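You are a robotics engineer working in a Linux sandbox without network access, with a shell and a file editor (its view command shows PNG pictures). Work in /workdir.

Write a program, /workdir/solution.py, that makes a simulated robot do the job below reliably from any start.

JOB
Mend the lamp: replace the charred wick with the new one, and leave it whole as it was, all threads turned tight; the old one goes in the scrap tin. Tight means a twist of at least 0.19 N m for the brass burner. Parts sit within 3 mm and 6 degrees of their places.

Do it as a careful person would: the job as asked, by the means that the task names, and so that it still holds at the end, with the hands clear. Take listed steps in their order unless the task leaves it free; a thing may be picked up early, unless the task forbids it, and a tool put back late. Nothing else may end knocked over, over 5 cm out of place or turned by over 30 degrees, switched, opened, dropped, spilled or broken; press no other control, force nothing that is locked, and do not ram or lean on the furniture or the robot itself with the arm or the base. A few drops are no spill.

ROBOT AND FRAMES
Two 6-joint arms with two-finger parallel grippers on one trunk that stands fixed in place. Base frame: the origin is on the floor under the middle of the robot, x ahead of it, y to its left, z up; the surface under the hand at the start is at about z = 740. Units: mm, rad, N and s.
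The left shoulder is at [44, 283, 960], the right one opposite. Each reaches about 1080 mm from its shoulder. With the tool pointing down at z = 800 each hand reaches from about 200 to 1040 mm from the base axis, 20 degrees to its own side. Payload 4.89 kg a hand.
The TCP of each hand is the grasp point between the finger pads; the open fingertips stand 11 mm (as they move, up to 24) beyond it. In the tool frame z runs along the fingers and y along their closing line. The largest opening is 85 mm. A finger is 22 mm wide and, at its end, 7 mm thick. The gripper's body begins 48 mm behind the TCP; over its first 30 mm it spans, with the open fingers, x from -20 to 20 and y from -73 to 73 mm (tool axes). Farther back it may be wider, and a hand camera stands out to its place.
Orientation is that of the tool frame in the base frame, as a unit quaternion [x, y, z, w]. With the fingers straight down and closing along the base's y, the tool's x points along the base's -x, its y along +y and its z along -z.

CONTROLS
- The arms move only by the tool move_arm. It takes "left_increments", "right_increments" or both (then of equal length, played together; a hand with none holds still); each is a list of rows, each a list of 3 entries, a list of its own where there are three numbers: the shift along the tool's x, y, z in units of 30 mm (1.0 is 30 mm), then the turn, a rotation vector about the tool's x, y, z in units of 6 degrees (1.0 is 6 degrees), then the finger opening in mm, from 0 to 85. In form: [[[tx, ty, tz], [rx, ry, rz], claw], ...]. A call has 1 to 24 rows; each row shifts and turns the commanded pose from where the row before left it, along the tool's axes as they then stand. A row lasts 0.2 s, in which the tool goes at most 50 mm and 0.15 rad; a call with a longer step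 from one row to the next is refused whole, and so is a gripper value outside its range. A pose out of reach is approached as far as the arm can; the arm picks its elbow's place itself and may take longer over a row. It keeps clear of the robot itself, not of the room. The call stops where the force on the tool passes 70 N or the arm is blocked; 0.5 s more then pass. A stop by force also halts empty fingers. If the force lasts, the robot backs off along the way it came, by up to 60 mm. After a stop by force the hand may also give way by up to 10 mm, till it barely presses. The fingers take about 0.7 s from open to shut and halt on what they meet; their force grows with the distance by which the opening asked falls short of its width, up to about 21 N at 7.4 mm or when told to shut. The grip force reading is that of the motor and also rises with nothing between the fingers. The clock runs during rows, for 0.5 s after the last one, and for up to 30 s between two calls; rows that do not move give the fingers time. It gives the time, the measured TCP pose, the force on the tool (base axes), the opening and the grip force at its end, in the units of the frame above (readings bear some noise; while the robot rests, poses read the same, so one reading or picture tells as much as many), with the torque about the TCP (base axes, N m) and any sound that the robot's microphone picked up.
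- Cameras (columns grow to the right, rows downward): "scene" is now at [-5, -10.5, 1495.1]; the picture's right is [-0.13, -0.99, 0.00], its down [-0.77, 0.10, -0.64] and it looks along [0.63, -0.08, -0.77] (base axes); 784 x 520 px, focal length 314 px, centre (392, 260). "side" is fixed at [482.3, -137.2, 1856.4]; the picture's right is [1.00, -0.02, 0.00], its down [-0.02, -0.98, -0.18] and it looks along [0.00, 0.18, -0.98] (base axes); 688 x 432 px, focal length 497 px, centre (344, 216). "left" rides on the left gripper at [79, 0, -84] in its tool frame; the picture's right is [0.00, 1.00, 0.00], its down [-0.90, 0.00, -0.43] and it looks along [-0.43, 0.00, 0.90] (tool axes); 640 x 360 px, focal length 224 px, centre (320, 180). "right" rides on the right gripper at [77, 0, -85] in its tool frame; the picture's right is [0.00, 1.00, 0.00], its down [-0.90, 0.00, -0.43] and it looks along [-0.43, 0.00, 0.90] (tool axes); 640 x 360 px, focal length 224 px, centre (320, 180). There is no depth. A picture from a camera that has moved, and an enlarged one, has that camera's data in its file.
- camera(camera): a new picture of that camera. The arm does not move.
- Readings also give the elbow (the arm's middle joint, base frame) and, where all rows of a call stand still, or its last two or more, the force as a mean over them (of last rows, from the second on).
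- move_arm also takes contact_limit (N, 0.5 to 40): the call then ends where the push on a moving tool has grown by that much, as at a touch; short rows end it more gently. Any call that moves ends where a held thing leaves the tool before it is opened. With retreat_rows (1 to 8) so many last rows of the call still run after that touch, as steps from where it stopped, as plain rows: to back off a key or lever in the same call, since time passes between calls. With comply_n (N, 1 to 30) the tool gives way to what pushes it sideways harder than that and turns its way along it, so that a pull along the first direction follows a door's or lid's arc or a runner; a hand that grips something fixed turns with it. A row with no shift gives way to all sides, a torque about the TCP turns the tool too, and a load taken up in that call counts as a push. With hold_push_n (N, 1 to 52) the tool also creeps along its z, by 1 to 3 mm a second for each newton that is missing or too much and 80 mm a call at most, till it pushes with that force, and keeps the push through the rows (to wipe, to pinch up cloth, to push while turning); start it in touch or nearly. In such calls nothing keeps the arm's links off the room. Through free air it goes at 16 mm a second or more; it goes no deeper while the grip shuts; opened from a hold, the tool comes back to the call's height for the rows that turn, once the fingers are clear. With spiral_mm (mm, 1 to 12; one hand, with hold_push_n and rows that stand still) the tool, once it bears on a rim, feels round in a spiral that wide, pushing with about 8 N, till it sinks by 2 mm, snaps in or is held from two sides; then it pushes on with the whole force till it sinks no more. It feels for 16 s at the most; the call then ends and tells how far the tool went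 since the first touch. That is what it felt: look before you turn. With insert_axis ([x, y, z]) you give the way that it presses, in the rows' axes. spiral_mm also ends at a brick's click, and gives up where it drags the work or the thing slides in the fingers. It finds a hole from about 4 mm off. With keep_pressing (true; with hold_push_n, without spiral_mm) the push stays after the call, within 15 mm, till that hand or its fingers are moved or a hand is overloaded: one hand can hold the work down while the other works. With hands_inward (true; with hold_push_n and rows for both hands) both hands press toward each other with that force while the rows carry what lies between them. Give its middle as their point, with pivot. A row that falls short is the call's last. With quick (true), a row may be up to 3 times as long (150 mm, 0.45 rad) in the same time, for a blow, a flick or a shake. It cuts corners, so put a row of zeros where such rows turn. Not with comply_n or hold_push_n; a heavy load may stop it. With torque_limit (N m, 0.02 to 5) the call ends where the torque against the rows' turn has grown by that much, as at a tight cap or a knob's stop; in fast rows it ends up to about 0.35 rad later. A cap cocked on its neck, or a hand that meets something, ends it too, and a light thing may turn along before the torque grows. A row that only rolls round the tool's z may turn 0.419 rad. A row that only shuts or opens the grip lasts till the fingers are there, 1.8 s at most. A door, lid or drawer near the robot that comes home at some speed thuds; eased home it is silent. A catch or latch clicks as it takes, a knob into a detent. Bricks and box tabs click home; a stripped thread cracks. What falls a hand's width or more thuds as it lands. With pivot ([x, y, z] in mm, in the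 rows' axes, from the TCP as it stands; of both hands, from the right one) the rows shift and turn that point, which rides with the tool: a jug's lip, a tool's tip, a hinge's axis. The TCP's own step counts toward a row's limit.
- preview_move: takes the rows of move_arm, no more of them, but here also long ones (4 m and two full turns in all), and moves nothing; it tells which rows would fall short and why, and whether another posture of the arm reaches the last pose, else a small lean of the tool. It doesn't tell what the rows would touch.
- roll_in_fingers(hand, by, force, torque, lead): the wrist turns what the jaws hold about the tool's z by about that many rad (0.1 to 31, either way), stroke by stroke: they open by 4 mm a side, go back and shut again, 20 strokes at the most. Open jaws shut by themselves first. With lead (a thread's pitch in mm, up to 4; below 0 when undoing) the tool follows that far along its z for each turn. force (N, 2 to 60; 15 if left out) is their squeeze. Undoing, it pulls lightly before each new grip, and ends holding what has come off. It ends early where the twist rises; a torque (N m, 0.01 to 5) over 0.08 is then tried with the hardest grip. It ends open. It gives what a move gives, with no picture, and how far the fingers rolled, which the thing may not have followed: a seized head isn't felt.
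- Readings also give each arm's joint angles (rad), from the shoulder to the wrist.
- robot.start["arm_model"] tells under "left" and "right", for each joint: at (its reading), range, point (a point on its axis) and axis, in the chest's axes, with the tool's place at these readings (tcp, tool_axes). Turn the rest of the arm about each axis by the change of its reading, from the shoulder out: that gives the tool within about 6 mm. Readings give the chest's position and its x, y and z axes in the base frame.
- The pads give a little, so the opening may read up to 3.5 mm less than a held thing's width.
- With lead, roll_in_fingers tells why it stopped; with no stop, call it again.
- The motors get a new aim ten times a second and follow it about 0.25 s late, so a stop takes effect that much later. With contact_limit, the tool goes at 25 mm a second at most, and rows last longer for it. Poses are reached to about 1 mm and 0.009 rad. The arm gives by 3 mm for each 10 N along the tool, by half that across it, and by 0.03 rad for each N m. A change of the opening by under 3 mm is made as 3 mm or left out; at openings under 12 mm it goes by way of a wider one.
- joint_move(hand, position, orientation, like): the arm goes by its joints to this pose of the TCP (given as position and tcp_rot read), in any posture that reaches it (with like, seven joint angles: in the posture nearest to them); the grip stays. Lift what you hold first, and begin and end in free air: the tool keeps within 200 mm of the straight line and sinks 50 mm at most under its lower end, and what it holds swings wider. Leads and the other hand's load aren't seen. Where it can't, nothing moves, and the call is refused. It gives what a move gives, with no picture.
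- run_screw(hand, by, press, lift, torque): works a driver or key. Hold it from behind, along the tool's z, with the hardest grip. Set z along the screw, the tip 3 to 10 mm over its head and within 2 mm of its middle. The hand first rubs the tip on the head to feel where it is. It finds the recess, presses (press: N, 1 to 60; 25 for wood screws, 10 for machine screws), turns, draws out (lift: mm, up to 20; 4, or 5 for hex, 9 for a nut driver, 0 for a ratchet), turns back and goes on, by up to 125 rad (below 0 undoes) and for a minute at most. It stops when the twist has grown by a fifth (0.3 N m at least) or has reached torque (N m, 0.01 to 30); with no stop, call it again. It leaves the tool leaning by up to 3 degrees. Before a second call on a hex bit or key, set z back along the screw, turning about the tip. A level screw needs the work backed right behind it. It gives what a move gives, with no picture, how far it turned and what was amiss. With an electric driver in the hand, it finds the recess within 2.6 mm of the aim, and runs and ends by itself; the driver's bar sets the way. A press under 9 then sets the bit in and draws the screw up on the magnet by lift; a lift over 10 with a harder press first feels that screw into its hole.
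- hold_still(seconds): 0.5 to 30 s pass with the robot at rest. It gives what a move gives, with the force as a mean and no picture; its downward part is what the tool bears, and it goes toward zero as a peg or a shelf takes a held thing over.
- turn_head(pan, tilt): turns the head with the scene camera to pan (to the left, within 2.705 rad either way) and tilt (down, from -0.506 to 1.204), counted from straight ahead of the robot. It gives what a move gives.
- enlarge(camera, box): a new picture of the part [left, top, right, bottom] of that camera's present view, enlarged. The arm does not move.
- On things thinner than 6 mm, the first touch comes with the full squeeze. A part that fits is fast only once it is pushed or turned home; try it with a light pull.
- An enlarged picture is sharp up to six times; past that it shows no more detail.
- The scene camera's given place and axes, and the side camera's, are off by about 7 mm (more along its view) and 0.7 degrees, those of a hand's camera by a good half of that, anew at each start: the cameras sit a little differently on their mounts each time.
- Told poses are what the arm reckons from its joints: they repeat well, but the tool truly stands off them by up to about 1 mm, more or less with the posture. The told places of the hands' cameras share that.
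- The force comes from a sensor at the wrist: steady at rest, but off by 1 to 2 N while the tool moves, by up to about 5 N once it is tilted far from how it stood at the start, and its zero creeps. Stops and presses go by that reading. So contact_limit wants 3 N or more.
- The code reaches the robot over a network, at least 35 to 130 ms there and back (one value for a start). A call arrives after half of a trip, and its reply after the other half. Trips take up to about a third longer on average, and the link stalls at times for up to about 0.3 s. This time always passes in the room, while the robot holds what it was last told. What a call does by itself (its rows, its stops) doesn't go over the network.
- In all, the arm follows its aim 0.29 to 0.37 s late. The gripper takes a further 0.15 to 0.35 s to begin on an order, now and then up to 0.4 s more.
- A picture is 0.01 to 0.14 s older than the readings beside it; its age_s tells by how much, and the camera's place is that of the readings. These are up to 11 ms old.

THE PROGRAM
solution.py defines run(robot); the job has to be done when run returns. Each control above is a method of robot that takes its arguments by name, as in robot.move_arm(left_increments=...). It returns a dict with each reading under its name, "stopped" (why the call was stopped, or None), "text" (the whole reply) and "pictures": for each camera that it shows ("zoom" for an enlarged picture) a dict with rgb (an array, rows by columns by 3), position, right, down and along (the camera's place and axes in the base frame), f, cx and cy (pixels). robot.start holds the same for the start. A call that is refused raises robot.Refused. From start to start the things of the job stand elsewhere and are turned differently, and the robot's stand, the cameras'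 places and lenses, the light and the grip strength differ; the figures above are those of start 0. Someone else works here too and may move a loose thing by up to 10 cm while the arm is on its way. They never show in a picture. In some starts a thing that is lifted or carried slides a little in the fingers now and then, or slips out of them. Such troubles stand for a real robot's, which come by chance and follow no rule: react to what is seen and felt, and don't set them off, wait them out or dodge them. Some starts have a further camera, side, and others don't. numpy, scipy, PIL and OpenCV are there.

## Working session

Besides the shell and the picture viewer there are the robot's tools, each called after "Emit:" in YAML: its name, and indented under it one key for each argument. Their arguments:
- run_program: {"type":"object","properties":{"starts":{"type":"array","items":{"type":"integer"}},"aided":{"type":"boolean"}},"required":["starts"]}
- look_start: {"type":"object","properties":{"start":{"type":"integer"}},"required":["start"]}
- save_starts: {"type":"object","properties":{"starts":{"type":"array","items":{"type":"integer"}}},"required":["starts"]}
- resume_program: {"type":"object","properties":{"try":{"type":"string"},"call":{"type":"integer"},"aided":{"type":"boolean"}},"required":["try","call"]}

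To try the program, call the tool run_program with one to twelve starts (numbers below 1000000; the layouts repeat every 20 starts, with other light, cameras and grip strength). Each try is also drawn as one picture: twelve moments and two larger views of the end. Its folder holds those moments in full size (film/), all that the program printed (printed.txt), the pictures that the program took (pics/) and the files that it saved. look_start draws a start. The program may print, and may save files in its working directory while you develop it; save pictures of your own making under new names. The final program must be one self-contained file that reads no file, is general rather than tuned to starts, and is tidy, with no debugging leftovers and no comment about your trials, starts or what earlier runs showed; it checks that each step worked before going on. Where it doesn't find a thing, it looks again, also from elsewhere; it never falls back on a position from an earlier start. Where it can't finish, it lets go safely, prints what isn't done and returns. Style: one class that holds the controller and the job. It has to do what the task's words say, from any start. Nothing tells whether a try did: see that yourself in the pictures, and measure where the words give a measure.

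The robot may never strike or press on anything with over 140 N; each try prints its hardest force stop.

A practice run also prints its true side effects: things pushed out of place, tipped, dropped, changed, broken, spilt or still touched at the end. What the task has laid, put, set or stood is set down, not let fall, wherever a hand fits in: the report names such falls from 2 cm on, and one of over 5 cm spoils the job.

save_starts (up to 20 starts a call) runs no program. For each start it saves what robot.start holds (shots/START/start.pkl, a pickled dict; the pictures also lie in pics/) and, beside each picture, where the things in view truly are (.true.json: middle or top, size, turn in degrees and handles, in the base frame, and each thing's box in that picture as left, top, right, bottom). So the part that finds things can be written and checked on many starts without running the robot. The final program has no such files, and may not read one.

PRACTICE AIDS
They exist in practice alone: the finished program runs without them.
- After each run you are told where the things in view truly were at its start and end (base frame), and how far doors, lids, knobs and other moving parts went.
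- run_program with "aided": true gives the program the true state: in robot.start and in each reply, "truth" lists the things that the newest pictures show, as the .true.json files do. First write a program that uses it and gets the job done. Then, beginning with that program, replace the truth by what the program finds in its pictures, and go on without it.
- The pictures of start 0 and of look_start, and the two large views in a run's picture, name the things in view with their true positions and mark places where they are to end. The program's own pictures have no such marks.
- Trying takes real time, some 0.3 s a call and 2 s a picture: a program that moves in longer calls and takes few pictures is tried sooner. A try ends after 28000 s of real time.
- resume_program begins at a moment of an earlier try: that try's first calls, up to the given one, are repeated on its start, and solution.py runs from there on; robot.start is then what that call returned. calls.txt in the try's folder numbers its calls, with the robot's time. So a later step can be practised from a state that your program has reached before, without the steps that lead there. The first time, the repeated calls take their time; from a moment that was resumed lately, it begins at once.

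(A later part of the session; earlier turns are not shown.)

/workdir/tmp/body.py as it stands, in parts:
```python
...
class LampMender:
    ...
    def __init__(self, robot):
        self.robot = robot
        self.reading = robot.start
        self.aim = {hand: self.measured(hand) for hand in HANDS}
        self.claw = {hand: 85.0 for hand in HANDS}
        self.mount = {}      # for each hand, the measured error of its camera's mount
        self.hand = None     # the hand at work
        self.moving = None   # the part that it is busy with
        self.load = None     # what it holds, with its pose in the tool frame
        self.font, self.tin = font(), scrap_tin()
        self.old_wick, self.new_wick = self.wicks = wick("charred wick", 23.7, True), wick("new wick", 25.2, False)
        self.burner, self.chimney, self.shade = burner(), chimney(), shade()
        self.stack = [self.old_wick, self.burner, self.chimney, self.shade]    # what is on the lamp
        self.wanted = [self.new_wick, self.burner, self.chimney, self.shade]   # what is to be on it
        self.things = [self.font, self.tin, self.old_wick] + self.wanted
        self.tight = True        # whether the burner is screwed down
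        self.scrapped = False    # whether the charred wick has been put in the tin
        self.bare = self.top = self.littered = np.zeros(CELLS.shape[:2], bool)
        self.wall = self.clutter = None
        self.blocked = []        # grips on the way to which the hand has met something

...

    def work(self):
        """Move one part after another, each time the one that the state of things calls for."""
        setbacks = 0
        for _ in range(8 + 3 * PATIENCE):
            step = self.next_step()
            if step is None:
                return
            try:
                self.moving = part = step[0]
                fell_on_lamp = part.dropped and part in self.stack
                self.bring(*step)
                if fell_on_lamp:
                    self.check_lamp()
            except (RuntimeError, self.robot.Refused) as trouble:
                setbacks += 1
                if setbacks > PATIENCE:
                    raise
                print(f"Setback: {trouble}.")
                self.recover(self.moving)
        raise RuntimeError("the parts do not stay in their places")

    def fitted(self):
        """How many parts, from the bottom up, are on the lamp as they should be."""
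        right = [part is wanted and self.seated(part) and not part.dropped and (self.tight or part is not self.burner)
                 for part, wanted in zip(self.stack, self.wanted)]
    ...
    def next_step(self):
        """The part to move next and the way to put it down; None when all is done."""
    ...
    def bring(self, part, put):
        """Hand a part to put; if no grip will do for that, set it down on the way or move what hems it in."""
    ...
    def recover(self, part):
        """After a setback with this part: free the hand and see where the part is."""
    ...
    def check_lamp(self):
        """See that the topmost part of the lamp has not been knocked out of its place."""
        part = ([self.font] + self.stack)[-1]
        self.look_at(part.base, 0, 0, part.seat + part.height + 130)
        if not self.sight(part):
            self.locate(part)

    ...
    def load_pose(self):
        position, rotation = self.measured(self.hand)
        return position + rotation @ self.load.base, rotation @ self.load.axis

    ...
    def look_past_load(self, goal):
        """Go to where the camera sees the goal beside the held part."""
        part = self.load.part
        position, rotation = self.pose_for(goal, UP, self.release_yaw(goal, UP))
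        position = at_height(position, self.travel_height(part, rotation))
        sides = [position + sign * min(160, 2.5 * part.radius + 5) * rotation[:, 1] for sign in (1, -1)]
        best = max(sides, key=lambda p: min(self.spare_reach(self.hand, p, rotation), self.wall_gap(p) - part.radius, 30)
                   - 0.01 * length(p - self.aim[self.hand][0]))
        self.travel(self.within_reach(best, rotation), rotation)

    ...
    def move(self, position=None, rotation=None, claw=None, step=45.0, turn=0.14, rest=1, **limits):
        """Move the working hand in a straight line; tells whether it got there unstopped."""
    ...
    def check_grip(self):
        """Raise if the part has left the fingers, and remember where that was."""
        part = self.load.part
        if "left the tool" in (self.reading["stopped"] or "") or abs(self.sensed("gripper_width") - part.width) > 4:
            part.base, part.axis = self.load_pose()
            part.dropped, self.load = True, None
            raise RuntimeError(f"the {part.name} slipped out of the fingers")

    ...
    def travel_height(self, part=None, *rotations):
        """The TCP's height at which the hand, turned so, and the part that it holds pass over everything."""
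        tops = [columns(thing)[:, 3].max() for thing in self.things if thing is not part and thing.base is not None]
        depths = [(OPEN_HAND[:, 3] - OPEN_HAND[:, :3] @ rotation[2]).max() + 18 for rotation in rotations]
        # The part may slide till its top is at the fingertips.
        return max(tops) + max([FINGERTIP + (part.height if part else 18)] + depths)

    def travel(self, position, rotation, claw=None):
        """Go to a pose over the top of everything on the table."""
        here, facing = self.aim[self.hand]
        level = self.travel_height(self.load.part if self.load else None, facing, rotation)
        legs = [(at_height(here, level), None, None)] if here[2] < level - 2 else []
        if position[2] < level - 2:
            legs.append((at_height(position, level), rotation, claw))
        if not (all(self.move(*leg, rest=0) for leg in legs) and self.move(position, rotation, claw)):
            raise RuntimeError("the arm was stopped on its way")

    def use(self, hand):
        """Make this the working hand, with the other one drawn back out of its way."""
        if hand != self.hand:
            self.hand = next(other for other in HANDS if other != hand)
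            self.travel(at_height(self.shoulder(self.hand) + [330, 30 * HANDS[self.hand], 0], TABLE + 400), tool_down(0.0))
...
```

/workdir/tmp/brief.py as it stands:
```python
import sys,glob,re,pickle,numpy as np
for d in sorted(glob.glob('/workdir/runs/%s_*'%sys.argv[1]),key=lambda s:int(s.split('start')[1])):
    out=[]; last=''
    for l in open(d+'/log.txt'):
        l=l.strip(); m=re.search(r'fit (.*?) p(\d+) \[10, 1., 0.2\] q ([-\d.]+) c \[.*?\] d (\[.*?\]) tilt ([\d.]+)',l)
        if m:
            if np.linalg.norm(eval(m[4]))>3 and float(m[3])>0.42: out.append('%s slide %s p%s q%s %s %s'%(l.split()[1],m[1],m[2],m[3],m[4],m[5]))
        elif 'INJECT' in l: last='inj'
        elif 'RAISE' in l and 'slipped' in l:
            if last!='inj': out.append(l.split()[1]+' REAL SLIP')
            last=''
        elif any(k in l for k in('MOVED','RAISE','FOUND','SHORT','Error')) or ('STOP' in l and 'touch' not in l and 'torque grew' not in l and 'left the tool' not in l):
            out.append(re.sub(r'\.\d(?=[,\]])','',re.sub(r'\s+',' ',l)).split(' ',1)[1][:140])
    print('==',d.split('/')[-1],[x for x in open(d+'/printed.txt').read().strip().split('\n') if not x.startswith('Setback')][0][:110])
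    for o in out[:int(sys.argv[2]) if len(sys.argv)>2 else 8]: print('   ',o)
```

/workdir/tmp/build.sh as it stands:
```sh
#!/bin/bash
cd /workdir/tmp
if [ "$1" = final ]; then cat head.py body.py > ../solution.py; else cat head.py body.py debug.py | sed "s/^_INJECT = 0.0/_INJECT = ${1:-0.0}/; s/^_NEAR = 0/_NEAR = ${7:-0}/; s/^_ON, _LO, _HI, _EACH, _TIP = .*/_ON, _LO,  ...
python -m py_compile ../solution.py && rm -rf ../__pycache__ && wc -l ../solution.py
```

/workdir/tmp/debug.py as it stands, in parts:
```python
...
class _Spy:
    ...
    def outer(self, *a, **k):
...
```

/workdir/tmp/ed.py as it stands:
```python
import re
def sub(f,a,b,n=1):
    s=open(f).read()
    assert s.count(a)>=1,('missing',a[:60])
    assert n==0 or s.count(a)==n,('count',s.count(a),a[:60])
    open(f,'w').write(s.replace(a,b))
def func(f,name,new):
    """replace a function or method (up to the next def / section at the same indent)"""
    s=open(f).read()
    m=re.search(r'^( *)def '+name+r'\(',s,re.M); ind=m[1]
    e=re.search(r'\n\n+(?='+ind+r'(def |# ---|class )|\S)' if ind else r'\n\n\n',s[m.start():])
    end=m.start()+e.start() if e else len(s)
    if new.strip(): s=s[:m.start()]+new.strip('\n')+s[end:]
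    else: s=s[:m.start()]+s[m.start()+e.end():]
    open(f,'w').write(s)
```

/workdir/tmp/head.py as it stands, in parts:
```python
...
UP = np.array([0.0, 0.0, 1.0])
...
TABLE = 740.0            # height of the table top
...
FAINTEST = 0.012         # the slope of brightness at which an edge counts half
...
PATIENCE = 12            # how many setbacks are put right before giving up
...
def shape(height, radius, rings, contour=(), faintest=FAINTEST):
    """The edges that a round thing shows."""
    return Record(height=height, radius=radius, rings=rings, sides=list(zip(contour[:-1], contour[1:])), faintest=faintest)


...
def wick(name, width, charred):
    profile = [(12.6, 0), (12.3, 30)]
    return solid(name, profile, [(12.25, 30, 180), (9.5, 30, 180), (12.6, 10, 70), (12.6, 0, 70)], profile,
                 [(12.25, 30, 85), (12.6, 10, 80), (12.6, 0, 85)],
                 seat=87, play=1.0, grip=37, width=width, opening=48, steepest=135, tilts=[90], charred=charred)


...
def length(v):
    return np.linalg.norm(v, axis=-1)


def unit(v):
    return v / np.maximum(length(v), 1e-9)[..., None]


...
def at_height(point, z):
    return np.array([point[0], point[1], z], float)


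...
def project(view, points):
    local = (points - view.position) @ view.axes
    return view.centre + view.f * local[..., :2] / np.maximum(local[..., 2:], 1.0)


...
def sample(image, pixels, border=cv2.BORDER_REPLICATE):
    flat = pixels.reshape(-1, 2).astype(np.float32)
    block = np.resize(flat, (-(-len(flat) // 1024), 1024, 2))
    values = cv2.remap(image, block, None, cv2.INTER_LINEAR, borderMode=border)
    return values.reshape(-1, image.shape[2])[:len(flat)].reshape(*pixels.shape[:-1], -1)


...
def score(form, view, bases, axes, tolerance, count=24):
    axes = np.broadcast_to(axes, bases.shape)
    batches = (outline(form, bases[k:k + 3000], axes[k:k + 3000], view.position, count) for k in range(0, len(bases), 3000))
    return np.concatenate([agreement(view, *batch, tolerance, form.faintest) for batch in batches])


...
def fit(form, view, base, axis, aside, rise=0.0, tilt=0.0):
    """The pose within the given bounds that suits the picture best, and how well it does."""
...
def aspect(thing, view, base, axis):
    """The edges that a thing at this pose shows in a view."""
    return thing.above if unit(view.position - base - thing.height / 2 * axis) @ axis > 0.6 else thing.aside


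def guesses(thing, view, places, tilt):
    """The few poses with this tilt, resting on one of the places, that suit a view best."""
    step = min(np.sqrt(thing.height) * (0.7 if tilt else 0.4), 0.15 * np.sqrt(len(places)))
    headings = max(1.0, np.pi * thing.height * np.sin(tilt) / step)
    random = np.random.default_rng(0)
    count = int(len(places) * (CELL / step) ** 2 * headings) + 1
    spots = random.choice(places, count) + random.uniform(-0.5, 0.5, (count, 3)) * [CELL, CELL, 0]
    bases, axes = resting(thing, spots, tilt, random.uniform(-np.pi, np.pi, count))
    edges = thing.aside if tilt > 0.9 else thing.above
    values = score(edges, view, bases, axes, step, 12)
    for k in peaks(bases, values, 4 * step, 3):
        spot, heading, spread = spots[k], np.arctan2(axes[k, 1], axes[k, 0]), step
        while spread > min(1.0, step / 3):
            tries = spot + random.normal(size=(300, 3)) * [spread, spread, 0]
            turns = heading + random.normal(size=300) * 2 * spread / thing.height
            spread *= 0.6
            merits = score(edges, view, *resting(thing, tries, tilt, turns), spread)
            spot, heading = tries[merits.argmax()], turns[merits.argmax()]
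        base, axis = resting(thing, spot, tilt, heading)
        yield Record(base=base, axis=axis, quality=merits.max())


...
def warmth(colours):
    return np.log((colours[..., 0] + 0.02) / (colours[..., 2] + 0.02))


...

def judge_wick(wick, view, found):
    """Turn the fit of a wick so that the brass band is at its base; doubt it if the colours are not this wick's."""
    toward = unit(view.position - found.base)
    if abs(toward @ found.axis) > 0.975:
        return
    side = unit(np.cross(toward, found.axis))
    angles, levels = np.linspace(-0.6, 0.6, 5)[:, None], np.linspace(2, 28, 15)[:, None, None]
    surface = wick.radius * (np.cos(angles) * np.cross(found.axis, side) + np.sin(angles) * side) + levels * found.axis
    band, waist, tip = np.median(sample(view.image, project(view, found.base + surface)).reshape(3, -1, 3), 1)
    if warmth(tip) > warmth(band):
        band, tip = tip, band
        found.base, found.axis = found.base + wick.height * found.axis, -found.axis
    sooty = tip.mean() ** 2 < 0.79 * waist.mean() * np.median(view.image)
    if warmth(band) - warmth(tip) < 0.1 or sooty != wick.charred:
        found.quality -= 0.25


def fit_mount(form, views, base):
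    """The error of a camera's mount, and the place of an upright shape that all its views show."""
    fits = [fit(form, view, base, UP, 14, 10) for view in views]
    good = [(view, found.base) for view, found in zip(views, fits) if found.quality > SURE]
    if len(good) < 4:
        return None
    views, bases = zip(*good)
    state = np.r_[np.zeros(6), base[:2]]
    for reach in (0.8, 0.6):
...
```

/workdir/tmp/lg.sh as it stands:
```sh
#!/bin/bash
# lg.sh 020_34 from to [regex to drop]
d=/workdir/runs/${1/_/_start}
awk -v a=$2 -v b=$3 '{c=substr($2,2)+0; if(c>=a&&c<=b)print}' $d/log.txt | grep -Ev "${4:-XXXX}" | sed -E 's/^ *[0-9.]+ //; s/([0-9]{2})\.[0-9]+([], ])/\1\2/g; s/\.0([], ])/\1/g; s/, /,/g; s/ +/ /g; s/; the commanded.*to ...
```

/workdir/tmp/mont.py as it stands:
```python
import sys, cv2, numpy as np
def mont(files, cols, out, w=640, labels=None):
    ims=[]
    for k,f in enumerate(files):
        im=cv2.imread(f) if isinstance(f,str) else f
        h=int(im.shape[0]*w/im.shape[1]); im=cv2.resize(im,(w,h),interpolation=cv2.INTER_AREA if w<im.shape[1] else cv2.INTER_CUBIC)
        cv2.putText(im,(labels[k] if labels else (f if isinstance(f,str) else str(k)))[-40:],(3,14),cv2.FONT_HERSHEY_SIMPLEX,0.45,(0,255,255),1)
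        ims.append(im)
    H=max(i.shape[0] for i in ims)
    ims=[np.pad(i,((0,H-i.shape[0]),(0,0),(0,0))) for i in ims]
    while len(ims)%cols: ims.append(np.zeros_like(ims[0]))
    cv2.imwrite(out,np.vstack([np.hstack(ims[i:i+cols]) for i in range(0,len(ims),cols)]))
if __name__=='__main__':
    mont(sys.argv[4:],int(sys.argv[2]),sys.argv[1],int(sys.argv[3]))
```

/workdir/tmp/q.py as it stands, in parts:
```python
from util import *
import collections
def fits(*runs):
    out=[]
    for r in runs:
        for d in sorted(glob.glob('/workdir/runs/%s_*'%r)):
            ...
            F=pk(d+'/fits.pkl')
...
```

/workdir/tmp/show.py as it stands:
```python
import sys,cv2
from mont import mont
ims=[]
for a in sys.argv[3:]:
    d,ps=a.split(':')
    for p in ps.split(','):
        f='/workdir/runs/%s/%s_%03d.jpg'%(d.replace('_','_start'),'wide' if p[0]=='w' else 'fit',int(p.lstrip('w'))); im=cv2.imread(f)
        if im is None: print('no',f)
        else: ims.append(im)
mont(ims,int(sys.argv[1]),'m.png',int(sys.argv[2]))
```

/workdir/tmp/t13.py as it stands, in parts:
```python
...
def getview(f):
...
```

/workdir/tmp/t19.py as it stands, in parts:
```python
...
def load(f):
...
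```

```bash
cd /workdir/tmp; ./lg.sh 025_37 255 330 "grip|check_load|> " | grep -v "search.*q 0\.[0-3]\|search.*q -" | sed 's/new wick //' | cut -c1-140 | head -32
```

```text
c258 fit search p94 [18,14,0.3] q 0.41 c [793,237,849] d [0.7,-3.7,-3.8] tilt 15 ERR [-8.2,-163,94] ttilt 180
c260 fit search p96 [4,4,0.15] q 0.53 c [801,400,759] d [-0.8,-1.6,34] tilt 173 ERR [-0.4,-0.1,4.3] ttilt 180
c261 fit search p97 [4,4,0.15] q 0.5 c [802,401,759] d [-0.7,-1.4,34] tilt 170 ERR [0,0.8,4.6] ttilt 180
c262 fit search p98 [10] q 0.47 c [801,400,755] d [-1.3,-0.9,30] tilt 180 ERR [-0.48,-0.1,0] ttilt 180
c263 fit search p99 [10] q 0.48 c [801,400,755] d [-1.1,-0.7,30] tilt 180 ERR [-0.5,-0.1,0] ttilt 180
c265 fit search p101 [28,19,1.1] q 0.47 c [794,237,848] d [1.4,-3.7,-5.4] tilt 15 ERR [-7.6,-163,93] ttilt 180
c267 fit confirm p102 [8,6,0.15] q 0.63 c [801,402,768] d [-0.4,4.4,8.8] tilt 173 ERR [-0.1,1.9,13] ttilt 180
c267 FOUND [801,402,768] axis [0.1,-0.07,-0.99] truth [802,401,755] 180 stack 0
c269 fit font sight p103 [15] q 0.67 c [796,241,797] d [-0.25,0.22,0] tilt 0 ERR [-0.2,1.6,0.5] ttilt 0
c269 < plan [[664,376,740],[0,0,1]] = None
c269 < plan [[680,424,740],[0,0,1]] = None
c269 < plan [[608,376,740],[0,0,1]] = None
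c269 < plan [[624,424,740],[0,0,1]] = None
c269 < plan [[600,-32,740],[0,0,1]] = None
c269 < plan [[600,24,740],[0,0,1]] = None
c269 < plan [[600,-88,740],[0,0,1]] = None
c269 < plan [[600,-144,740],[0,0,1]] = None
c269 < plan [[600,-32,740],[0,0,1]] = None
c269 < plan [[600,24,740],[0,0,1]] = None
c269 < plan [[600,-88,740],[0,0,1]] = None
c269 < plan [[600,-144,740],[0,0,1]] = None
c269 < plan [[664,361,752],[-0.01,1,0]] = ['left',-1.82,-2.36]
c272 fit sight p104 [15,6,0.15] q 0.31 c [801,401,764] d [1.3,-1.7,-3.5] tilt 176 ERR [-0.9,0.6,9.6] ttilt 180
c272 RAISE the is not where it was
c278 fit search p107 [4,4,0.15] q 0.67 c [802,401,762] d [2.9,-1.2,7.7] tilt 9.28 ERR [0.3,0.4,7.5] ttilt 180
c280 fit confirm p108 [8,6,0.15] q 0.62 c [802,402,761] d [-0.5,3.4,-0.6] tilt 11 ERR [0,1.2,6.8] ttilt 180
c280 FOUND [802,402,761] axis [-0.14,-0.14,0.98] truth [802,401,755] 180 stack 0
c282 fit font sight p109 [15] q 0.67 c [796,241,797] d [0.12,-0.43,0] tilt 0 ERR [-0.1,1.2,0.5] ttilt 0
c282 < plan [[796,241,827],[0,0,1]] = ['left',1.06,0]
c285 fit sight p110 [15,6,0.15] q 0.44 c [803,403,761] d [2.2,2.8,-0.2] tilt 17 ERR [1.4,2.6,6.2] ttilt 180
c287 fit sight p111 [8,6,0.15] q 0.4 c [801,402,755] d [-4.4,-3.9,-6.6] tilt 3.16 ERR [-0.4,1.4,0.3] ttilt 180
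c290 fit sight p112 [8] q 0.33 c [800,402,755] d [-1.2,-1,0] tilt 0 ERR [-0.3,1.1,0] ttilt 180
```

```bash
cd /workdir/tmp; python show.py 4 320 025_37:96,98,102,104,107,108,110,112; grep -h "wick" ../runs/025_start42/log.txt | grep -E "search|confirm" | grep "ttilt 0" | head -0
```

```text
(no output)
```

View /workdir/tmp/m.png

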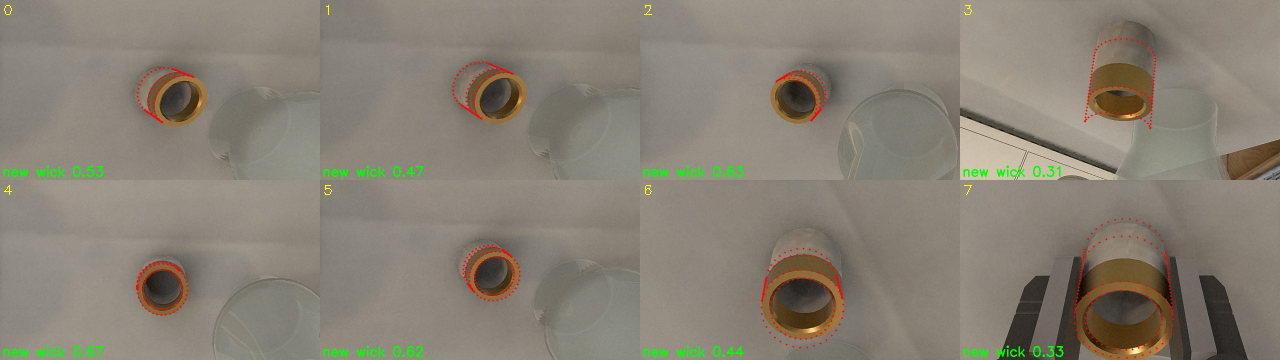

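```bash
cd /workdir/tmp; cat > e35.py <<'EOF'
from ed import *
B='body.py'; H='head.py'
func(H,'solid','''
def solid(name, profile, rings, contour=(), side_rings=None, under_rings=None, faintest=FAINTEST,
          seat=0, tilts=(), **handling):
    """A round thing that shows rings and contour from above, and other rings and its profile from elsewhere."""
    radius, height = np.max(profile, 0)
    above = shape(height, radius, rings, contour, faintest)
    aside = shape(height, radius, side_rings, profile, faintest) if side_rings else above
    below = shape(height, radius, under_rings, profile, faintest) if under_rings else aside
    return Record(name=name, profile=np.array(profile), height=height, radius=radius, above=above, aside=aside,
                  below=below, seat=seat, tilts=np.radians(tilts), base=None, axis=UP, dropped=False, **handling)
''')
sub(H,"""(12.6, 10, 80), (12.6, 0, 85)],
""","""(12.6, 10, 80), (12.6, 0, 85)],
                 [(12.6, 0, 180), (9.6, 0, 180), (12.6, 10, 70), (12.25, 30, 70)],
""")
sub(H,"tilts=[90], charred","tilts=[90, 180], charred")
sub(H,"""    return thing.above if unit(view.position - base - thing.height / 2 * axis) @ axis > 0.6 else thing.aside
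""","""    facing = unit(view.position - base - thing.height / 2 * axis) @ axis
    return thing.above if facing > 0.6 else thing.below if facing < -0.6 else thing.aside
""")
sub(H,"edges = thing.aside if tilt > 0.9 else thing.above","edges = thing.above if tilt < 0.9 else thing.aside if tilt < 2.3 else thing.below")
func(H,'judge_wick','''
def judge_wick(wick, view, found):
    """Turn the fit of a wick so that the brass band is at its base; doubt it if the colours are not this wick's."""
    toward = unit(view.position - found.base)
    side = unit(np.cross(toward, found.axis))
    front, table = np.cross(found.axis, side), np.median(view.image, (0, 1))

    def colours(radius, arc, levels):
        angles = np.linspace(-arc, arc, 9)[:, None]
        points = found.base + radius * (np.cos(angles) * front + np.sin(angles) * side) + levels[:, None, None] * found.axis
        return sample(view.image, project(view, points))

    if abs(toward @ found.axis) > 0.975:
        top_shows = toward @ found.axis > 0
        end = np.median(colours(wick.radius - 1.6, 2.8, np.array([wick.height * top_shows]))[0], 0)
        found.quality -= 0.25 * ((warmth(end) - warmth(table) > 0.15) == top_shows)
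        return
    band, waist, tip = np.median(colours(wick.radius, 0.6, np.linspace(2, 28, 15)).reshape(3, -1, 3), 1)
    if warmth(tip) > warmth(band):
        band, tip = tip, band
        found.base, found.axis = found.base + wick.height * found.axis, -found.axis
    sooty = tip.mean() ** 2 < 0.79 * waist.mean() * table.mean()
    if warmth(band) - warmth(tip) < 0.1 or sooty != wick.charred:
        found.quality -= 0.25
''')
func(B,'work','''
    def work(self):
        """Move one part after another, each time the one that the state of things calls for."""
        setbacks, troubled = 0, False
        for _ in range(8 + 3 * PATIENCE):
            try:
                if troubled:
                    self.recover(self.moving)
                    troubled = False
                step = self.next_step()
                if step is None:
                    return
                self.moving = part = step[0]
                fell_on_lamp = part.dropped and part in self.stack
                self.bring(*step)
                if fell_on_lamp:
                    self.check_lamp()
            except (RuntimeError, self.robot.Refused) as trouble:
                setbacks, troubled = setbacks + (5 if troubled else 1), True
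                if setbacks > PATIENCE:
                    raise
                print(f"Setback: {trouble}.")
        raise RuntimeError("the parts do not stay in their places")
''')
sub(B,"""            part.base, part.axis = self.load_pose()
            part.dropped""","""            base, part.axis = self.load_pose()
            part.base = at_height(base, min(base[2], TABLE + part.seat + 30))
            part.dropped""")
func(B,'travel','''
    def travel(self, position, rotation, claw=None):
        """Go to a pose over the top of everything on the table."""
        here, facing = self.aim[self.hand]
        level = self.travel_height(self.load.part if self.load else None, facing, rotation)
        legs = [(at_height(here, level), None, None)] if here[2] < level - 2 else []
        if position[2] < level - 2:
            legs.append((at_height(position, level), rotation, claw))
        for leg in legs:
            if not self.move(*leg, rest=0) and self.reading["stopped"]:
                raise RuntimeError("the arm was stopped on its way")
        if not self.move(position, rotation, claw):
            raise RuntimeError("the arm does not get where it should")
''')
sub(B,"min(160, 2.5 * part.radius + 5)","min(160, 3.5 * part.radius - 5)")
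EOF
python e35.py; cat > t27.py <<'EOF'
from t13 import *
W={'new wick':wick('a',25,False),'charred wick':wick('a',25,True)}
G=collections.defaultdict(list)
for f in fits('019','020','022','025'):
    if f['name'] not in W or not f['truth'] or f['held'] or f['by'] not in('search','confirm','sight'): continue
    t=f['truth']; 
    if t['tilt'] not in(0,180) or length(f['c']-t['centre'])>15: continue
    w=W[f['name']]; v=getview(f)
    if t['tilt']==0 and len(G[f['name'],0,1])>25: continue
    for s in(1,-1):
        ax=s*UP; b=np.array(t['centre'])-15*ax
        r=fit(aspect(w,v,b,ax),v,b,ax,8,6,.15); q=r.quality; judge_wick(w,v,r)
        G[f['name'],t['tilt'],s].append((q,r.quality,length(r.base+15*r.axis-t['centre']),r.axis[2]))
for k in sorted(G): print(k,len(G[k]),*[np.round(np.percentile(x,[0,20,50,80,100]),2) for x in np.array(G[k]).T])
EOF
python t27.py
```

```text
('charred wick', 0, -1) 26 [0.39 0.57 0.59 0.67 0.75] [0.39 0.57 0.59 0.67 0.75] [ 0.74  6.42  7.41  8.43 11.83] [0.99 1.   1.   1.   1.  ]
('charred wick', 0, 1) 26 [0.41 0.65 0.66 0.72 0.78] [0.41 0.65 0.66 0.72 0.78] [0.4  1.39 1.89 2.93 3.8 ] [1. 1. 1. 1. 1.]
('new wick', 0, -1) 26 [0.46 0.51 0.69 0.76 0.89] [0.46 0.51 0.68 0.75 0.81] [ 1.14  2.17  4.24  6.52 11.04] [-1.  1.  1.  1.  1.]
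('new wick', 0, 1) 26 [0.56 0.6  0.79 0.84 0.88] [0.56 0.6  0.79 0.84 0.88] [0.66 0.86 1.19 1.91 4.79] [0.98 1.   1.   1.   1.  ]
('new wick', 180, -1) 38 [0.37 0.46 0.56 0.65 0.8 ] [0.26 0.38 0.47 0.64 0.8 ] [0.61 1.26 1.75 2.44 4.73] [-1.   -1.   -1.   -1.   -0.97]
('new wick', 180, 1) 38 [0.37 0.41 0.49 0.66 0.78] [0.12 0.38 0.41 0.47 0.53] [ 1.45  2.47  4.57  8.48 12.43] [-1.   -1.   -1.    0.98  0.99]
```

```bash
cd /workdir/tmp; cat > t28.py <<'EOF'
from t13 import *
W={'new wick':wick('a',25,False),'charred wick':wick('a',25,True)}
G=collections.defaultdict(list)
for f in fits('019','020','022','025'):
    if f['name'] not in W or not f['truth'] or f['held'] or f['by'] not in('search','confirm','sight'): continue
    t=f['truth']; 
    if t['tilt'] not in(0,180) or length(f['c']-t['centre'])>15: continue
    w=W[f['name']]; top=np.array(t['centre'])+15*UP
    ang=np.degrees(np.arccos(unit(f['position']-top)[2])); key=f['name'],t['tilt'],0 if ang<13 else 13 if ang<25 else 25
    if len(G[key])>14: continue
    v=getview(f); ax=UP if t['tilt']==0 else -UP
    r=fit(aspect(w,v,top,ax),v,np.array(t['centre'])-15*ax,ax,8)
    top=r.base+15*ax+15*UP; a=np.linspace(0,6.28,24)
    end=np.median(sample(v.image,project(v,top+11*np.c_[np.cos(a),np.sin(a),0*a])),0); table=np.median(v.image,(0,1))
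    G[key].append((warmth(end)-warmth(table),np.log(end.mean()/table.mean()),r.quality))
for k in sorted(G):
    if G[k]: print(k,len(G[k]),*[np.round(np.percentile(x,[0,20,50,80,100]),2) for x in np.array(G[k]).T])
EOF
python t28.py
```

```text
('charred wick', 0, 0) 1 [0.07 0.07 0.07 0.07 0.07] [-0.59 -0.59 -0.59 -0.59 -0.59] [0.54 0.54 0.54 0.54 0.54]
('charred wick', 0, 13) 15 [0.03 0.04 0.05 0.06 0.07] [-0.62 -0.6  -0.59 -0.59 -0.57] [0.64 0.64 0.65 0.67 0.68]
('charred wick', 0, 25) 15 [-0.51 -0.41 -0.26  0.04  0.05] [-0.64 -0.54 -0.52 -0.41 -0.25] [0.43 0.58 0.66 0.77 0.79]
('new wick', 0, 0) 10 [0.01 0.01 0.01 0.02 0.02] [0.21 0.23 0.24 0.25 0.25] [0.82 0.83 0.84 0.85 0.89]
('new wick', 0, 13) 15 [0.01 0.01 0.02 0.02 0.03] [0.18 0.21 0.23 0.25 0.26] [0.77 0.79 0.8  0.82 0.84]
('new wick', 0, 25) 15 [-0.01 -0.    0.01  0.02  0.02] [-0.    0.12  0.19  0.21  0.23] [0.56 0.57 0.71 0.79 0.87]
('new wick', 180, 0) 7 [0.3  0.47 0.48 0.48 0.5 ] [-0.25 -0.24 -0.24 -0.1  -0.02] [0.64 0.65 0.65 0.65 0.7 ]
('new wick', 180, 13) 7 [0.39 0.44 0.46 0.51 0.52] [-0.18 -0.16 -0.15 -0.14  0.  ] [0.6  0.61 0.63 0.63 0.64]
('new wick', 180, 25) 15 [0.11 0.38 0.49 0.5  0.56] [-0.29 -0.23 -0.13 -0.13 -0.06] [0.37 0.43 0.51 0.58 0.61]
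```

```bash
cd /workdir/tmp; cat > e36.py <<'EOF'
from ed import *
B='body.py'; H='head.py'
func(H,'judge_wick','''
def judge_wick(wick, view, found):
    """Turn the fit of a wick so that the brass band is at its base; doubt it if the colours are not this wick's."""
    toward = unit(view.position - found.base - wick.height / 2 * found.axis)
    facing, side = toward @ found.axis, unit(np.cross(toward, found.axis))
    table = np.median(view.image, (0, 1))

    def colour(radius, arc, *levels):
        angles = np.linspace(-arc, arc, 9)[:, None, None]
        ring = radius * (np.cos(angles) * np.cross(found.axis, side) + np.sin(angles) * side)
        return np.median(sample(view.image, project(view, found.base + ring + np.outer(levels, found.axis))), (0, 1))

    if abs(facing) > 0.92:
        end = colour(wick.radius - 1.6, 2.8, wick.height * (facing > 0))
        brass = warmth(end) - warmth(table) > 0.18
        reverse = brass == (facing > 0)
        suits = brass or (end.mean() < 0.8 * table.mean()) == wick.charred
    else:
        band, waist, tip = (colour(wick.radius, 0.6, level - 3, level, level + 3) for level in (5, 15, 25))
        reverse = warmth(tip) > warmth(band)
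        band, tip = (tip, band) if reverse else (band, tip)
        sooty = tip.mean() ** 2 < 0.79 * waist.mean() * table.mean()
        suits = warmth(band) - warmth(tip) > 0.1 and sooty == wick.charred
    if reverse:
        found.base, found.axis = found.base + wick.height * found.axis, -found.axis
    found.quality -= 0.05 * reverse + 0.25 * (not suits)
''')
EOF
python e36.py; python t27.py; cat > t29.py <<'EOF'
from t13 import *
W={'new wick':wick('a',25,False),'charred wick':wick('a',25,True)}
G=collections.defaultdict(list)
for f in fits('019','020','022','025'):
    if f['name'] not in W or not f['truth'] or f['held'] or f['by'] not in('search','confirm','sight'): continue
    t=f['truth']; w=W[f['name']]; near=length(f['c']-t['centre'])<10
    if near and t['tilt']!=90: continue
    v=getview(f); r=Record(**f['found']); r.quality=score(aspect(w,v,r.base,r.axis),v,r.base[None],r.axis,.3,72)[0]; q=r.quality; a=r.axis; judge_wick(w,v,r)
    G[f['name'],near].append((q,r.quality,r.axis@a))
for k in sorted(G): print(k,len(G[k]),*[np.round(np.percentile(x,[0,20,50,80,100]),2) for x in np.array(G[k]).T])
EOF
python t29.py
```

```text
('charred wick', 0, -1) 26 [0.39 0.57 0.59 0.67 0.75] [0.34 0.52 0.54 0.62 0.7 ] [ 0.74  6.42  7.41  8.43 11.83] [0.99 1.   1.   1.   1.  ]
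('charred wick', 0, 1) 26 [0.41 0.65 0.66 0.72 0.78] [0.41 0.65 0.66 0.72 0.78] [0.4  1.39 1.89 2.93 3.8 ] [1. 1. 1. 1. 1.]
('new wick', 0, -1) 26 [0.46 0.51 0.69 0.76 0.89] [0.41 0.46 0.64 0.71 0.84] [ 1.14  2.17  4.24  6.52 11.04] [1. 1. 1. 1. 1.]
('new wick', 0, 1) 26 [0.56 0.6  0.79 0.84 0.88] [0.56 0.6  0.79 0.84 0.88] [0.66 0.86 1.19 1.91 4.79] [0.98 1.   1.   1.   1.  ]
('new wick', 180, -1) 38 [0.37 0.46 0.56 0.65 0.8 ] [0.26 0.4  0.56 0.65 0.8 ] [0.61 1.26 1.75 2.44 4.73] [-1.   -1.   -1.   -1.   -0.97]
('new wick', 180, 1) 38 [0.37 0.41 0.49 0.66 0.78] [0.07 0.34 0.44 0.61 0.73] [ 1.45  2.47  4.57  8.48 12.43] [-1.   -1.   -1.   -0.98 -0.98]
('charred wick', np.False_) 86 [0.13 0.22 0.29 0.33 0.53] [-0.12 -0.03  0.04  0.17  0.48] [-1.  1.  1.  1.  1.]
('charred wick', np.True_) 25 [0.2  0.54 0.56 0.58 0.72] [-0.1   0.52  0.55  0.58  0.72] [-1.  1.  1.  1.  1.]
('new wick', np.False_) 12 [0.05 0.31 0.38 0.46 0.56] [-0.2   0.28  0.34  0.43  0.56] [-1. -1. -0.  1.  1.]
('new wick', np.True_) 8 [0.43 0.51 0.62 0.69 0.75] [0.43 0.51 0.62 0.69 0.75] [1. 1. 1. 1. 1.]
```

```bash
cd /workdir/tmp; ./build.sh 0.5 "" 40 260 1 1 0
```

```text
1460 ../solution.py
```

Emit:
run_program:
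  starts: [47,48,49,50,51,52,53,54]
  aided: true

```text
start 47: the program ran to its end; ended at 542 s after 396 calls; force stops 0; side effects: none; picture: runs/026_start47/film.png
truly, at the start (base frame, mm): oil lamp font middle [828.0, 86.0, 797.0], turned -40.0 degrees; wick middle [656.0, -28.0, 755.0], turned 109.0 degrees; glass chimney middle [828.0, 86.0, 896.0], turned -40.0 degrees; milk glass shade middle [828.0, 86.0, 890.0], turned -40.0 degrees; brass burner middle [828.0, 86.0, 842.0], turned -40.0 degrees; scrap tin top [877.0, -103.0, 744.0], turned -138.0 degrees; lamp leaflet middle [930.0, 306.0, 873.0], turned -45.0 degrees
truly, at the end (base frame, mm): oil lamp font middle [828.0, 86.0, 797.0], turned -40.0 degrees; wick middle [656.0, -28.0, 755.0], turned 109.0 degrees; glass chimney middle [696.0, 72.0, 805.0], turned 96.0 degrees; milk glass shade middle [549.0, 122.0, 792.0], turned -40.0 degrees; brass burner middle [796.0, 256.0, 767.0], turned -169.0 degrees; charred wick middle [828.0, 85.0, 842.0], turned -39.0 degrees; scrap tin top [877.0, -103.0, 744.0], turned -138.0 degrees; lamp leaflet middle [931.0, 307.0, 873.0], turned -45.0 degrees
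Setback: the chimney slipped out of the fingers.
Setback: the burner slipped out of the fingers.
Setback: the burner is not where it was.
Setback: the burner is not where it was.
Setback: the burner is not where it was.
Setback: the burner is not where it was.
Setback: the burner is not where it was.
Setback: the burner is not where it was.
Stopped: cannot find the burner. Not done: the new wick is not fitted; the burner is not fitted; the chimney is not fitted; the shade is not fitted; the charred wick is not in the tin.
real 1079 s, cpu 173 s, robot 542 s, pics 226, calls 396

start 48: the program ran to its end; ended at 286 s after 182 calls; force stops 0; side effects: ol chimney was dropped, not set down; ol shade was dropped, not set down; ol burner was dropped, not set down; picture: runs/026_start48/film.png
truly, at the start (base frame, mm): oil lamp font middle [617.0, 83.0, 797.0], turned -78.0 degrees; wick middle [671.0, 252.0, 755.0], turned -3.0 degrees; glass chimney middle [617.0, 83.0, 896.0], turned -78.0 degrees; milk glass shade middle [617.0, 83.0, 890.0], turned -78.0 degrees; brass burner middle [617.0, 83.0, 842.0], turned -78.0 degrees; scrap tin top [632.0, -183.0, 744.0], turned -61.0 degrees; scrap tin middle [632.0, -183.0, 751.0], turned -61.0 degrees
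truly, at the end (base frame, mm): oil lamp font middle [616.0, 83.0, 797.0], turned -78.0 degrees; wick middle [671.0, 252.0, 755.0], turned -3.0 degrees; glass chimney middle [468.0, 133.0, 768.0], turned -60.0 degrees; milk glass shade middle [537.0, -40.0, 792.0], turned -77.0 degrees; brass burner middle [541.0, 164.0, 791.0], turned 85.0 degrees; charred wick middle [616.0, 83.0, 842.0], turned -78.0 degrees; scrap tin top [632.0, -183.0, 744.0], turned -61.0 degrees; scrap tin middle [632.0, -183.0, 751.0], turned -61.0 degrees; brass stem middle [545.0, -430.0, 762.0], turned -90.0 degrees; ruby bead middle [545.0, -497.0, 754.0], turned -90.0 degrees; brass hub middle [545.0, -585.0, 754.0], turned -90.0 degrees
Setback: the shade slipped out of the fingers.
Setback: the chimney slipped out of the fingers.
Setback: the burner slipped out of the fingers.
Setback: cannot find the burner.
Stopped: cannot find the burner. Not done: the new wick is not fitted; the burner is not fitted; the chimney is not fitted; the shade is not fitted; the charred wick is not in the tin.
real 559 s, cpu 98 s, robot 286 s, pics 99, calls 182

start 49: the program ran to its end; ended at 641 s after 342 calls; force stops 0; side effects: none; picture: runs/026_start49/film.png
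truly, at the start (base frame, mm): oil lamp font middle [764.0, 244.0, 797.0], turned -69.0 degrees; wick middle [628.0, 380.0, 755.0], turned 3.0 degrees; glass chimney middle [764.0, 244.0, 896.0], turned -69.0 degrees; milk glass shade middle [764.0, 244.0, 890.0], turned -69.0 degrees; brass burner middle [764.0, 244.0, 842.0], turned -69.0 degrees; scrap tin top [686.0, -160.0, 744.0], turned -57.0 degrees
truly, at the end (base frame, mm): oil lamp font middle [764.0, 244.0, 797.0], turned -68.0 degrees; wick middle [765.0, 244.0, 842.0], turned 2.0 degrees; glass chimney middle [629.0, 77.0, 766.0], turned 16.0 degrees; milk glass shade middle [800.0, 423.0, 792.0], turned -69.0 degrees; brass burner middle [764.0, 244.0, 843.0], turned -164.0 degrees; charred wick middle [689.0, -158.0, 759.0], turned -158.0 degrees; scrap tin top [686.0, -160.0, 744.0], turned -57.0 degrees; scrap tin middle [686.0, -160.0, 751.0], turned -57.0 degrees
Setback: the burner slipped out of the fingers.
Setback: the charred wick slipped out of the fingers.
Setback: the chimney slipped out of the fingers.
Setback: cannot find the chimney.
Stopped: cannot find the chimney. Not done: the chimney is not fitted; the shade is not fitted.
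real 1251 s, cpu 247 s, robot 641 s, pics 157, calls 342

start 50: the program ran to its end; ended at 455 s after 274 calls; force stops 0; side effects: none; picture: runs/026_start50/film.png
truly, at the start (base frame, mm): oil lamp font middle [715.0, 189.0, 797.0], turned -70.0 degrees; wick middle [689.0, 61.0, 755.0], turned -179.0 degrees; glass chimney middle [715.0, 189.0, 896.0], turned -70.0 degrees; milk glass shade middle [715.0, 189.0, 890.0], turned -70.0 degrees; brass burner middle [715.0, 189.0, 842.0], turned -70.0 degrees; scrap tin top [753.0, -177.0, 744.0], turned -81.0 degrees
truly, at the end (base frame, mm): oil lamp font middle [716.0, 189.0, 797.0], turned -69.0 degrees; wick middle [716.0, 189.0, 842.0], turned 180.0 degrees; glass chimney middle [716.0, 189.0, 896.0], turned -68.0 degrees; milk glass shade middle [716.0, 190.0, 891.0], turned -74.0 degrees; brass burner middle [716.0, 189.0, 843.0], turned 74.0 degrees; charred wick middle [746.0, -178.0, 756.0], turned 89.0 degrees; scrap tin top [753.0, -177.0, 744.0], turned -81.0 degrees; lamp leaflet middle [974.0, 259.0, 873.0], turned -90.0 degrees; brass stem middle [595.0, -480.0, 762.0], turned -90.0 degrees; ruby bead middle [595.0, -547.0, 754.0], turned -90.0 degrees
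Setback: the burner slipped out of the fingers.
Setback: the charred wick slipped out of the fingers.
Setback: the shade slipped out of the fingers.
The lamp is mended.
real 823 s, cpu 42 s, robot 455 s, pics 89, calls 274

start 51: the program ran to its end; ended at 415 s after 252 calls; force stops 0; side effects: none; picture: runs/026_start51/film.png
truly, at the start (base frame, mm): oil lamp font middle [644.0, 59.0, 797.0], turned -127.0 degrees; wick middle [651.0, 282.0, 755.0], turned -124.0 degrees; glass chimney middle [644.0, 59.0, 896.0], turned -127.0 degrees; milk glass shade middle [644.0, 59.0, 890.0], turned -127.0 degrees; brass burner middle [644.0, 59.0, 842.0], turned -127.0 degrees; scrap tin top [626.0, -322.0, 744.0], turned -102.0 degrees; scrap tin middle [626.0, -322.0, 751.0], turned -102.0 degrees
truly, at the end (base frame, mm): oil lamp font middle [679.0, -23.0, 797.0], turned -132.0 degrees; wick middle [679.0, -23.0, 842.0], turned -123.0 degrees; glass chimney middle [680.0, -23.0, 896.0], turned -112.0 degrees; milk glass shade middle [680.0, -23.0, 891.0], turned -131.0 degrees; brass burner middle [679.0, -23.0, 843.0], turned -41.0 degrees; charred wick middle [626.0, -321.0, 759.0], turned -127.0 degrees; scrap tin top [626.0, -322.0, 744.0], turned -102.0 degrees; brass stem middle [595.0, -530.0, 762.0], turned -90.0 degrees; lamp leaflet middle [964.0, 212.0, 873.0], turned -90.0 degrees; tree leaflet middle [976.0, -219.0, 873.0], turned 90.0 degrees
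Setback: the shade slipped out of the fingers.
Setback: the chimney slipped out of the fingers.
The lamp is mended.
real 794 s, cpu 38 s, robot 415 s, pics 82, calls 252

start 52: the program ran to its end; ended at 630 s after 465 calls; force stops 0; side effects: none; picture: runs/026_start52/film.png
truly, at the start (base frame, mm): oil lamp font middle [752.0, 157.0, 797.0], turned -105.0 degrees; wick middle [670.0, 278.0, 755.0], turned 105.0 degrees; glass chimney middle [752.0, 157.0, 896.0], turned -105.0 degrees; milk glass shade middle [752.0, 157.0, 890.0], turned -105.0 degrees; brass burner middle [752.0, 157.0, 842.0], turned -105.0 degrees; scrap tin top [752.0, -188.0, 744.0], turned -66.0 degrees
truly, at the end (base frame, mm): oil lamp font middle [752.0, 158.0, 797.0], turned -104.0 degrees; wick middle [670.0, 278.0, 755.0], turned 105.0 degrees; glass chimney middle [623.0, 441.0, 805.0], turned -106.0 degrees; milk glass shade middle [801.0, 400.0, 792.0], turned -105.0 degrees; brass burner middle [627.0, -10.0, 765.0], turned -109.0 degrees; charred wick middle [752.0, 158.0, 842.0], turned -85.0 degrees; scrap tin top [752.0, -188.0, 744.0], turned -66.0 degrees
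Setback: the burner slipped out of the fingers.
Setback: cannot find the burner.
Setback: the hand met something on its way to the burner.
Setback: the burner is not where it was.
Setback: the burner is not where it was.
Setback: the burner is not where it was.
Setback: the burner is not where it was.
Stopped: cannot find the burner. Not done: the new wick is not fitted; the burner is not fitted; the chimney is not fitted; the shade is not fitted; the charred wick is not in the tin.
real 1207 s, cpu 245 s, robot 630 s, pics 282, calls 465

start 53: the program ran to its end; ended at 450 s after 284 calls; force stops 0; side effects: none; picture: runs/026_start53/film.png
truly, at the start (base frame, mm): oil lamp font middle [718.0, 61.0, 797.0], turned -77.0 degrees; wick middle [779.0, -126.0, 755.0], turned -150.0 degrees; glass chimney middle [718.0, 61.0, 896.0], turned -77.0 degrees; milk glass shade middle [718.0, 61.0, 890.0], turned -77.0 degrees; brass burner middle [718.0, 61.0, 842.0], turned -77.0 degrees; scrap tin top [816.0, -299.0, 744.0], turned -77.0 degrees; brass stem middle [645.0, -530.0, 762.0], turned -90.0 degrees; scrap tin middle [816.0, -299.0, 751.0], turned -77.0 degrees; scrolled arm middle [783.0, -557.0, 781.0], turned 0.0 degrees; ruby bead middle [645.0, -597.0, 754.0], turned -90.0 degrees; scrolled arm middle [783.0, -599.0, 781.0], turned 0.0 degrees; scrolled arm middle [783.0, -641.0, 781.0], turned 0.0 degrees; slotted rail middle [777.0, -620.0, 757.0], turned -90.0 degrees
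truly, at the end (base frame, mm): oil lamp font middle [719.0, 60.0, 797.0], turned -79.0 degrees; wick middle [720.0, 60.0, 842.0], turned -155.0 degrees; glass chimney middle [720.0, 59.0, 896.0], turned -67.0 degrees; milk glass shade middle [719.0, 59.0, 891.0], turned -73.0 degrees; brass burner middle [719.0, 60.0, 843.0], turned 16.0 degrees; charred wick middle [815.0, -298.0, 759.0], turned -157.0 degrees; scrap tin top [816.0, -299.0, 744.0], turned -77.0 degrees; lamp leaflet middle [1024.0, 209.0, 873.0], turned -90.0 degrees
Setback: the shade slipped out of the fingers.
Setback: the charred wick slipped out of the fingers.
Setback: the chimney slipped out of the fingers.
The lamp is mended.
real 858 s, cpu 44 s, robot 450 s, pics 96, calls 284

start 54: the program ran to its end; ended at 300 s after 201 calls; force stops 0; side effects: ol burner on the floor; picture: runs/026_start54/film.png
truly, at the start (base frame, mm): oil lamp font middle [625.0, 197.0, 797.0], turned -90.0 degrees; wick middle [718.0, 273.0, 755.0], turned 143.0 degrees; glass chimney middle [625.0, 197.0, 896.0], turned -90.0 degrees; milk glass shade middle [625.0, 197.0, 890.0], turned -90.0 degrees; brass burner middle [625.0, 197.0, 842.0], turned -90.0 degrees; scrap tin top [728.0, -105.0, 744.0], turned -118.0 degrees; scrap tin middle [728.0, -105.0, 751.0], turned -118.0 degrees
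truly, at the end (base frame, mm): oil lamp font middle [623.0, 197.0, 797.0], turned -82.0 degrees; wick middle [718.0, 273.0, 755.0], turned 143.0 degrees; glass chimney middle [567.0, 31.0, 805.0], turned -96.0 degrees; milk glass shade middle [768.0, 87.0, 792.0], turned -90.0 degrees; brass burner middle [574.0, 30.0, 24.0], turned 70.0 degrees; charred wick middle [623.0, 197.0, 842.0], turned -82.0 degrees; scrap tin top [728.0, -105.0, 744.0], turned -118.0 degrees; scrap tin middle [728.0, -105.0, 751.0], turned -118.0 degrees; brass stem middle [595.0, -430.0, 762.0], turned -90.0 degrees; ruby bead middle [595.0, -497.0, 754.0], turned -90.0 degrees
Setback: the burner slipped out of the fingers.
Setback: cannot find the burner.
Setback: cannot find the burner.
Stopped: cannot find the burner. Not done: the new wick is not fitted; the burner is not fitted; the chimney is not fitted; the shade is not fitted; the charred wick is not in the tin.
real 595 s, cpu 108 s, robot 300 s, pics 119, calls 201
```

```bash
cd /workdir/tmp; python brief.py 026 7 | grep -v "^ *c[0-9]* slide" | sed 's/ truth / T/; s/, /,/g; s/ stack/ s/' | cut -c1-110 | grep -v "not where"; for r in 47 48 49 52; do grep " T {" ../runs/026_start$r/log.txt | grep -oE "'(brass burner|glass chimney)': \([^)]*\)" | tr '\n' ' '; ls ../runs/026_start$r/wide* | tail -4 | xargs -n1 basename | tr '\n' ' '; echo; done
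```

```text
== 026_start47 Stopped: cannot find the burner. Not done: the new wick is not fitted; the burner is not fitted
    c52 MOVED milk glass shade [554,121,792] -> [549,122,792] tilt 0 since c51
    c78 FOUND chimney [662,64,767] axis [-1,-0.04,-0.08] T[664,63,766] 98 s 2
    c176 FOUND burner [789,252,782] axis [-0.37,-0.22,0] T[796,256,767] 157 s 1
    c202 FOUND burner [790,252,781] axis [-0.34,-0.23,0.91] T[796,256,767] 157 s 1
    c228 FOUND burner [790,252,780] axis [-0,-0.23,0.92] T[796,256,767] 157 s 1
== 026_start48 Stopped: cannot find the burner. Not done: the new wick is not fitted; the burner is not fitted
    c38 FOUND shade [616,89,894] axis [0.02,-0,0.99] T[616,90,894] 6 s 4
    c73 FOUND chimney [543,195,805] axis [0,0,1] T[544,195,805] 0 s 2
    c104 MOVED glass chimney [544,195,805] -> [468,133,768] tilt 89 since c103
    c141 RAISE cannot find the burner
    c178 RAISE cannot find the burner
== 026_start49 Stopped: cannot find the chimney. Not done: the chimney is not fitted; the shade is not fitted.
    c94 FOUND burner [764,244,846] axis [0,0,1] T[764,244,846] 0 s 2
    c138 FOUND charred wick [759,138,755] axis [0,0,1] T[759,138,755] 0 s 0
    c283 RAISE cannot find the chimney
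    c338 RAISE cannot find the chimney
== 026_start50 The lamp is mended.
    c93 FOUND burner [738,276,782] axis [0.16,0.54,0.82] T[738,277,782] 34 s 1
    c130 FOUND charred wick [697,5,753] axis [0.03,-1,0.02] T[697,6,752] 90 s 0
    c248 FOUND shade [582,335,792] axis [0,0,1] T[582,335,792] 0 s 3
== 026_start51 The lamp is mended.
    c38 FOUND shade [643,58,890] axis [0,0,1] T[645,59,890] 0 s 4
    c131 MOVED oil lamp font [644,59,797] -> [679,-23,797] tilt 0 since c130
    c143 FOUND font [678,-22,797] axis [0,0,1] T[679,-23,797] 0 s 0
    c209 FOUND chimney [558,192,805] axis [0,0,1] T[558,193,805] 0 s 2
== 026_start52 Stopped: cannot find the burner. Not done: the new wick is not fitted; the burner is not fitted
    c151 RAISE cannot find the burner
    c200 FOUND burner [627,-15,771] axis [-0.08,0,0.99] T[628,-16,765] 180 s 1
    c207 MOVED brass burner [628,-16,765] -> [628,-17,766] tilt 168 since c206
    c207 RAISE the hand met something on its way to the burner
    c209 MOVED brass burner [628,-17,766] -> [627,-11,765] tilt 180 since c208
== 026_start53 The lamp is mended.
    c39 FOUND shade [716,63,890] axis [0,0,1] T[717,63,890] 0 s 4
    c138 FOUND charred wick [740,-11,755] axis [0,0,1] T[739,-12,755] 0 s 0
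    c241 FOUND chimney [624,-87,805] axis [0,0,1] T[625,-87,805] 0 s 2
== 026_start54 Stopped: cannot find the burner. Not done: the new wick is not fitted; the burner is not fitted
    c88 MOVED brass burner [573,29,26] -> [574,30,24] tilt 0 since c87
    c123 RAISE cannot find the burner
    c160 RAISE cannot find the burner
    c197 RAISE cannot find the burner
'glass chimney': ([696.0, 72.0, 805.0], 0) 'brass burner': ([796.0, 256.0, 767.0], 157) wide_203.jpg wide_209.jpg wide_214.jpg wide_219.jpg 
'glass chimney': ([468.0, 133.0, 768.0], 89) 'brass burner': ([541.0, 164.0, 791.0], 47) wide_078.jpg wide_083.jpg wide_088.jpg wide_093.jpg 
'glass chimney': ([629.0, 77.0, 766.0], 98) 'brass burner': ([764.0, 244.0, 843.0], 0) wide_127.jpg wide_134.jpg wide_142.jpg wide_148.jpg 
'glass chimney': ([623.0, 441.0, 805.0], 0) 'brass burner': ([627.0, -10.0, 765.0], 180) wide_257.jpg wide_263.jpg wide_269.jpg wide_275.jpg 
```

```bash
cd /workdir/tmp; for r in 47 48 49 52; do ls ../runs/026_start$r/wide* | xargs -n1 basename | sed 's/wide_//; s/.jpg//' | tr '\n' ' '; echo; done; python show.py 3 420 026_47:w203,w209 026_48:w78 026_49:w127,w134 026_52:w257
```

```text
025 034 053 062 071 080 092 098 107 113 122 128 134 144 150 159 165 171 177 182 191 197 203 209 214 219 
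017 030 038 043 048 053 058 063 068 073 078 083 088 093 
030 042 074 081 087 094 100 107 114 121 127 134 142 148 
027 036 045 054 062 069 077 086 095 104 115 122 128 134 143 149 155 162 168 178 185 192 199 209 216 222 228 235 245 251 257 263 269 275 
```

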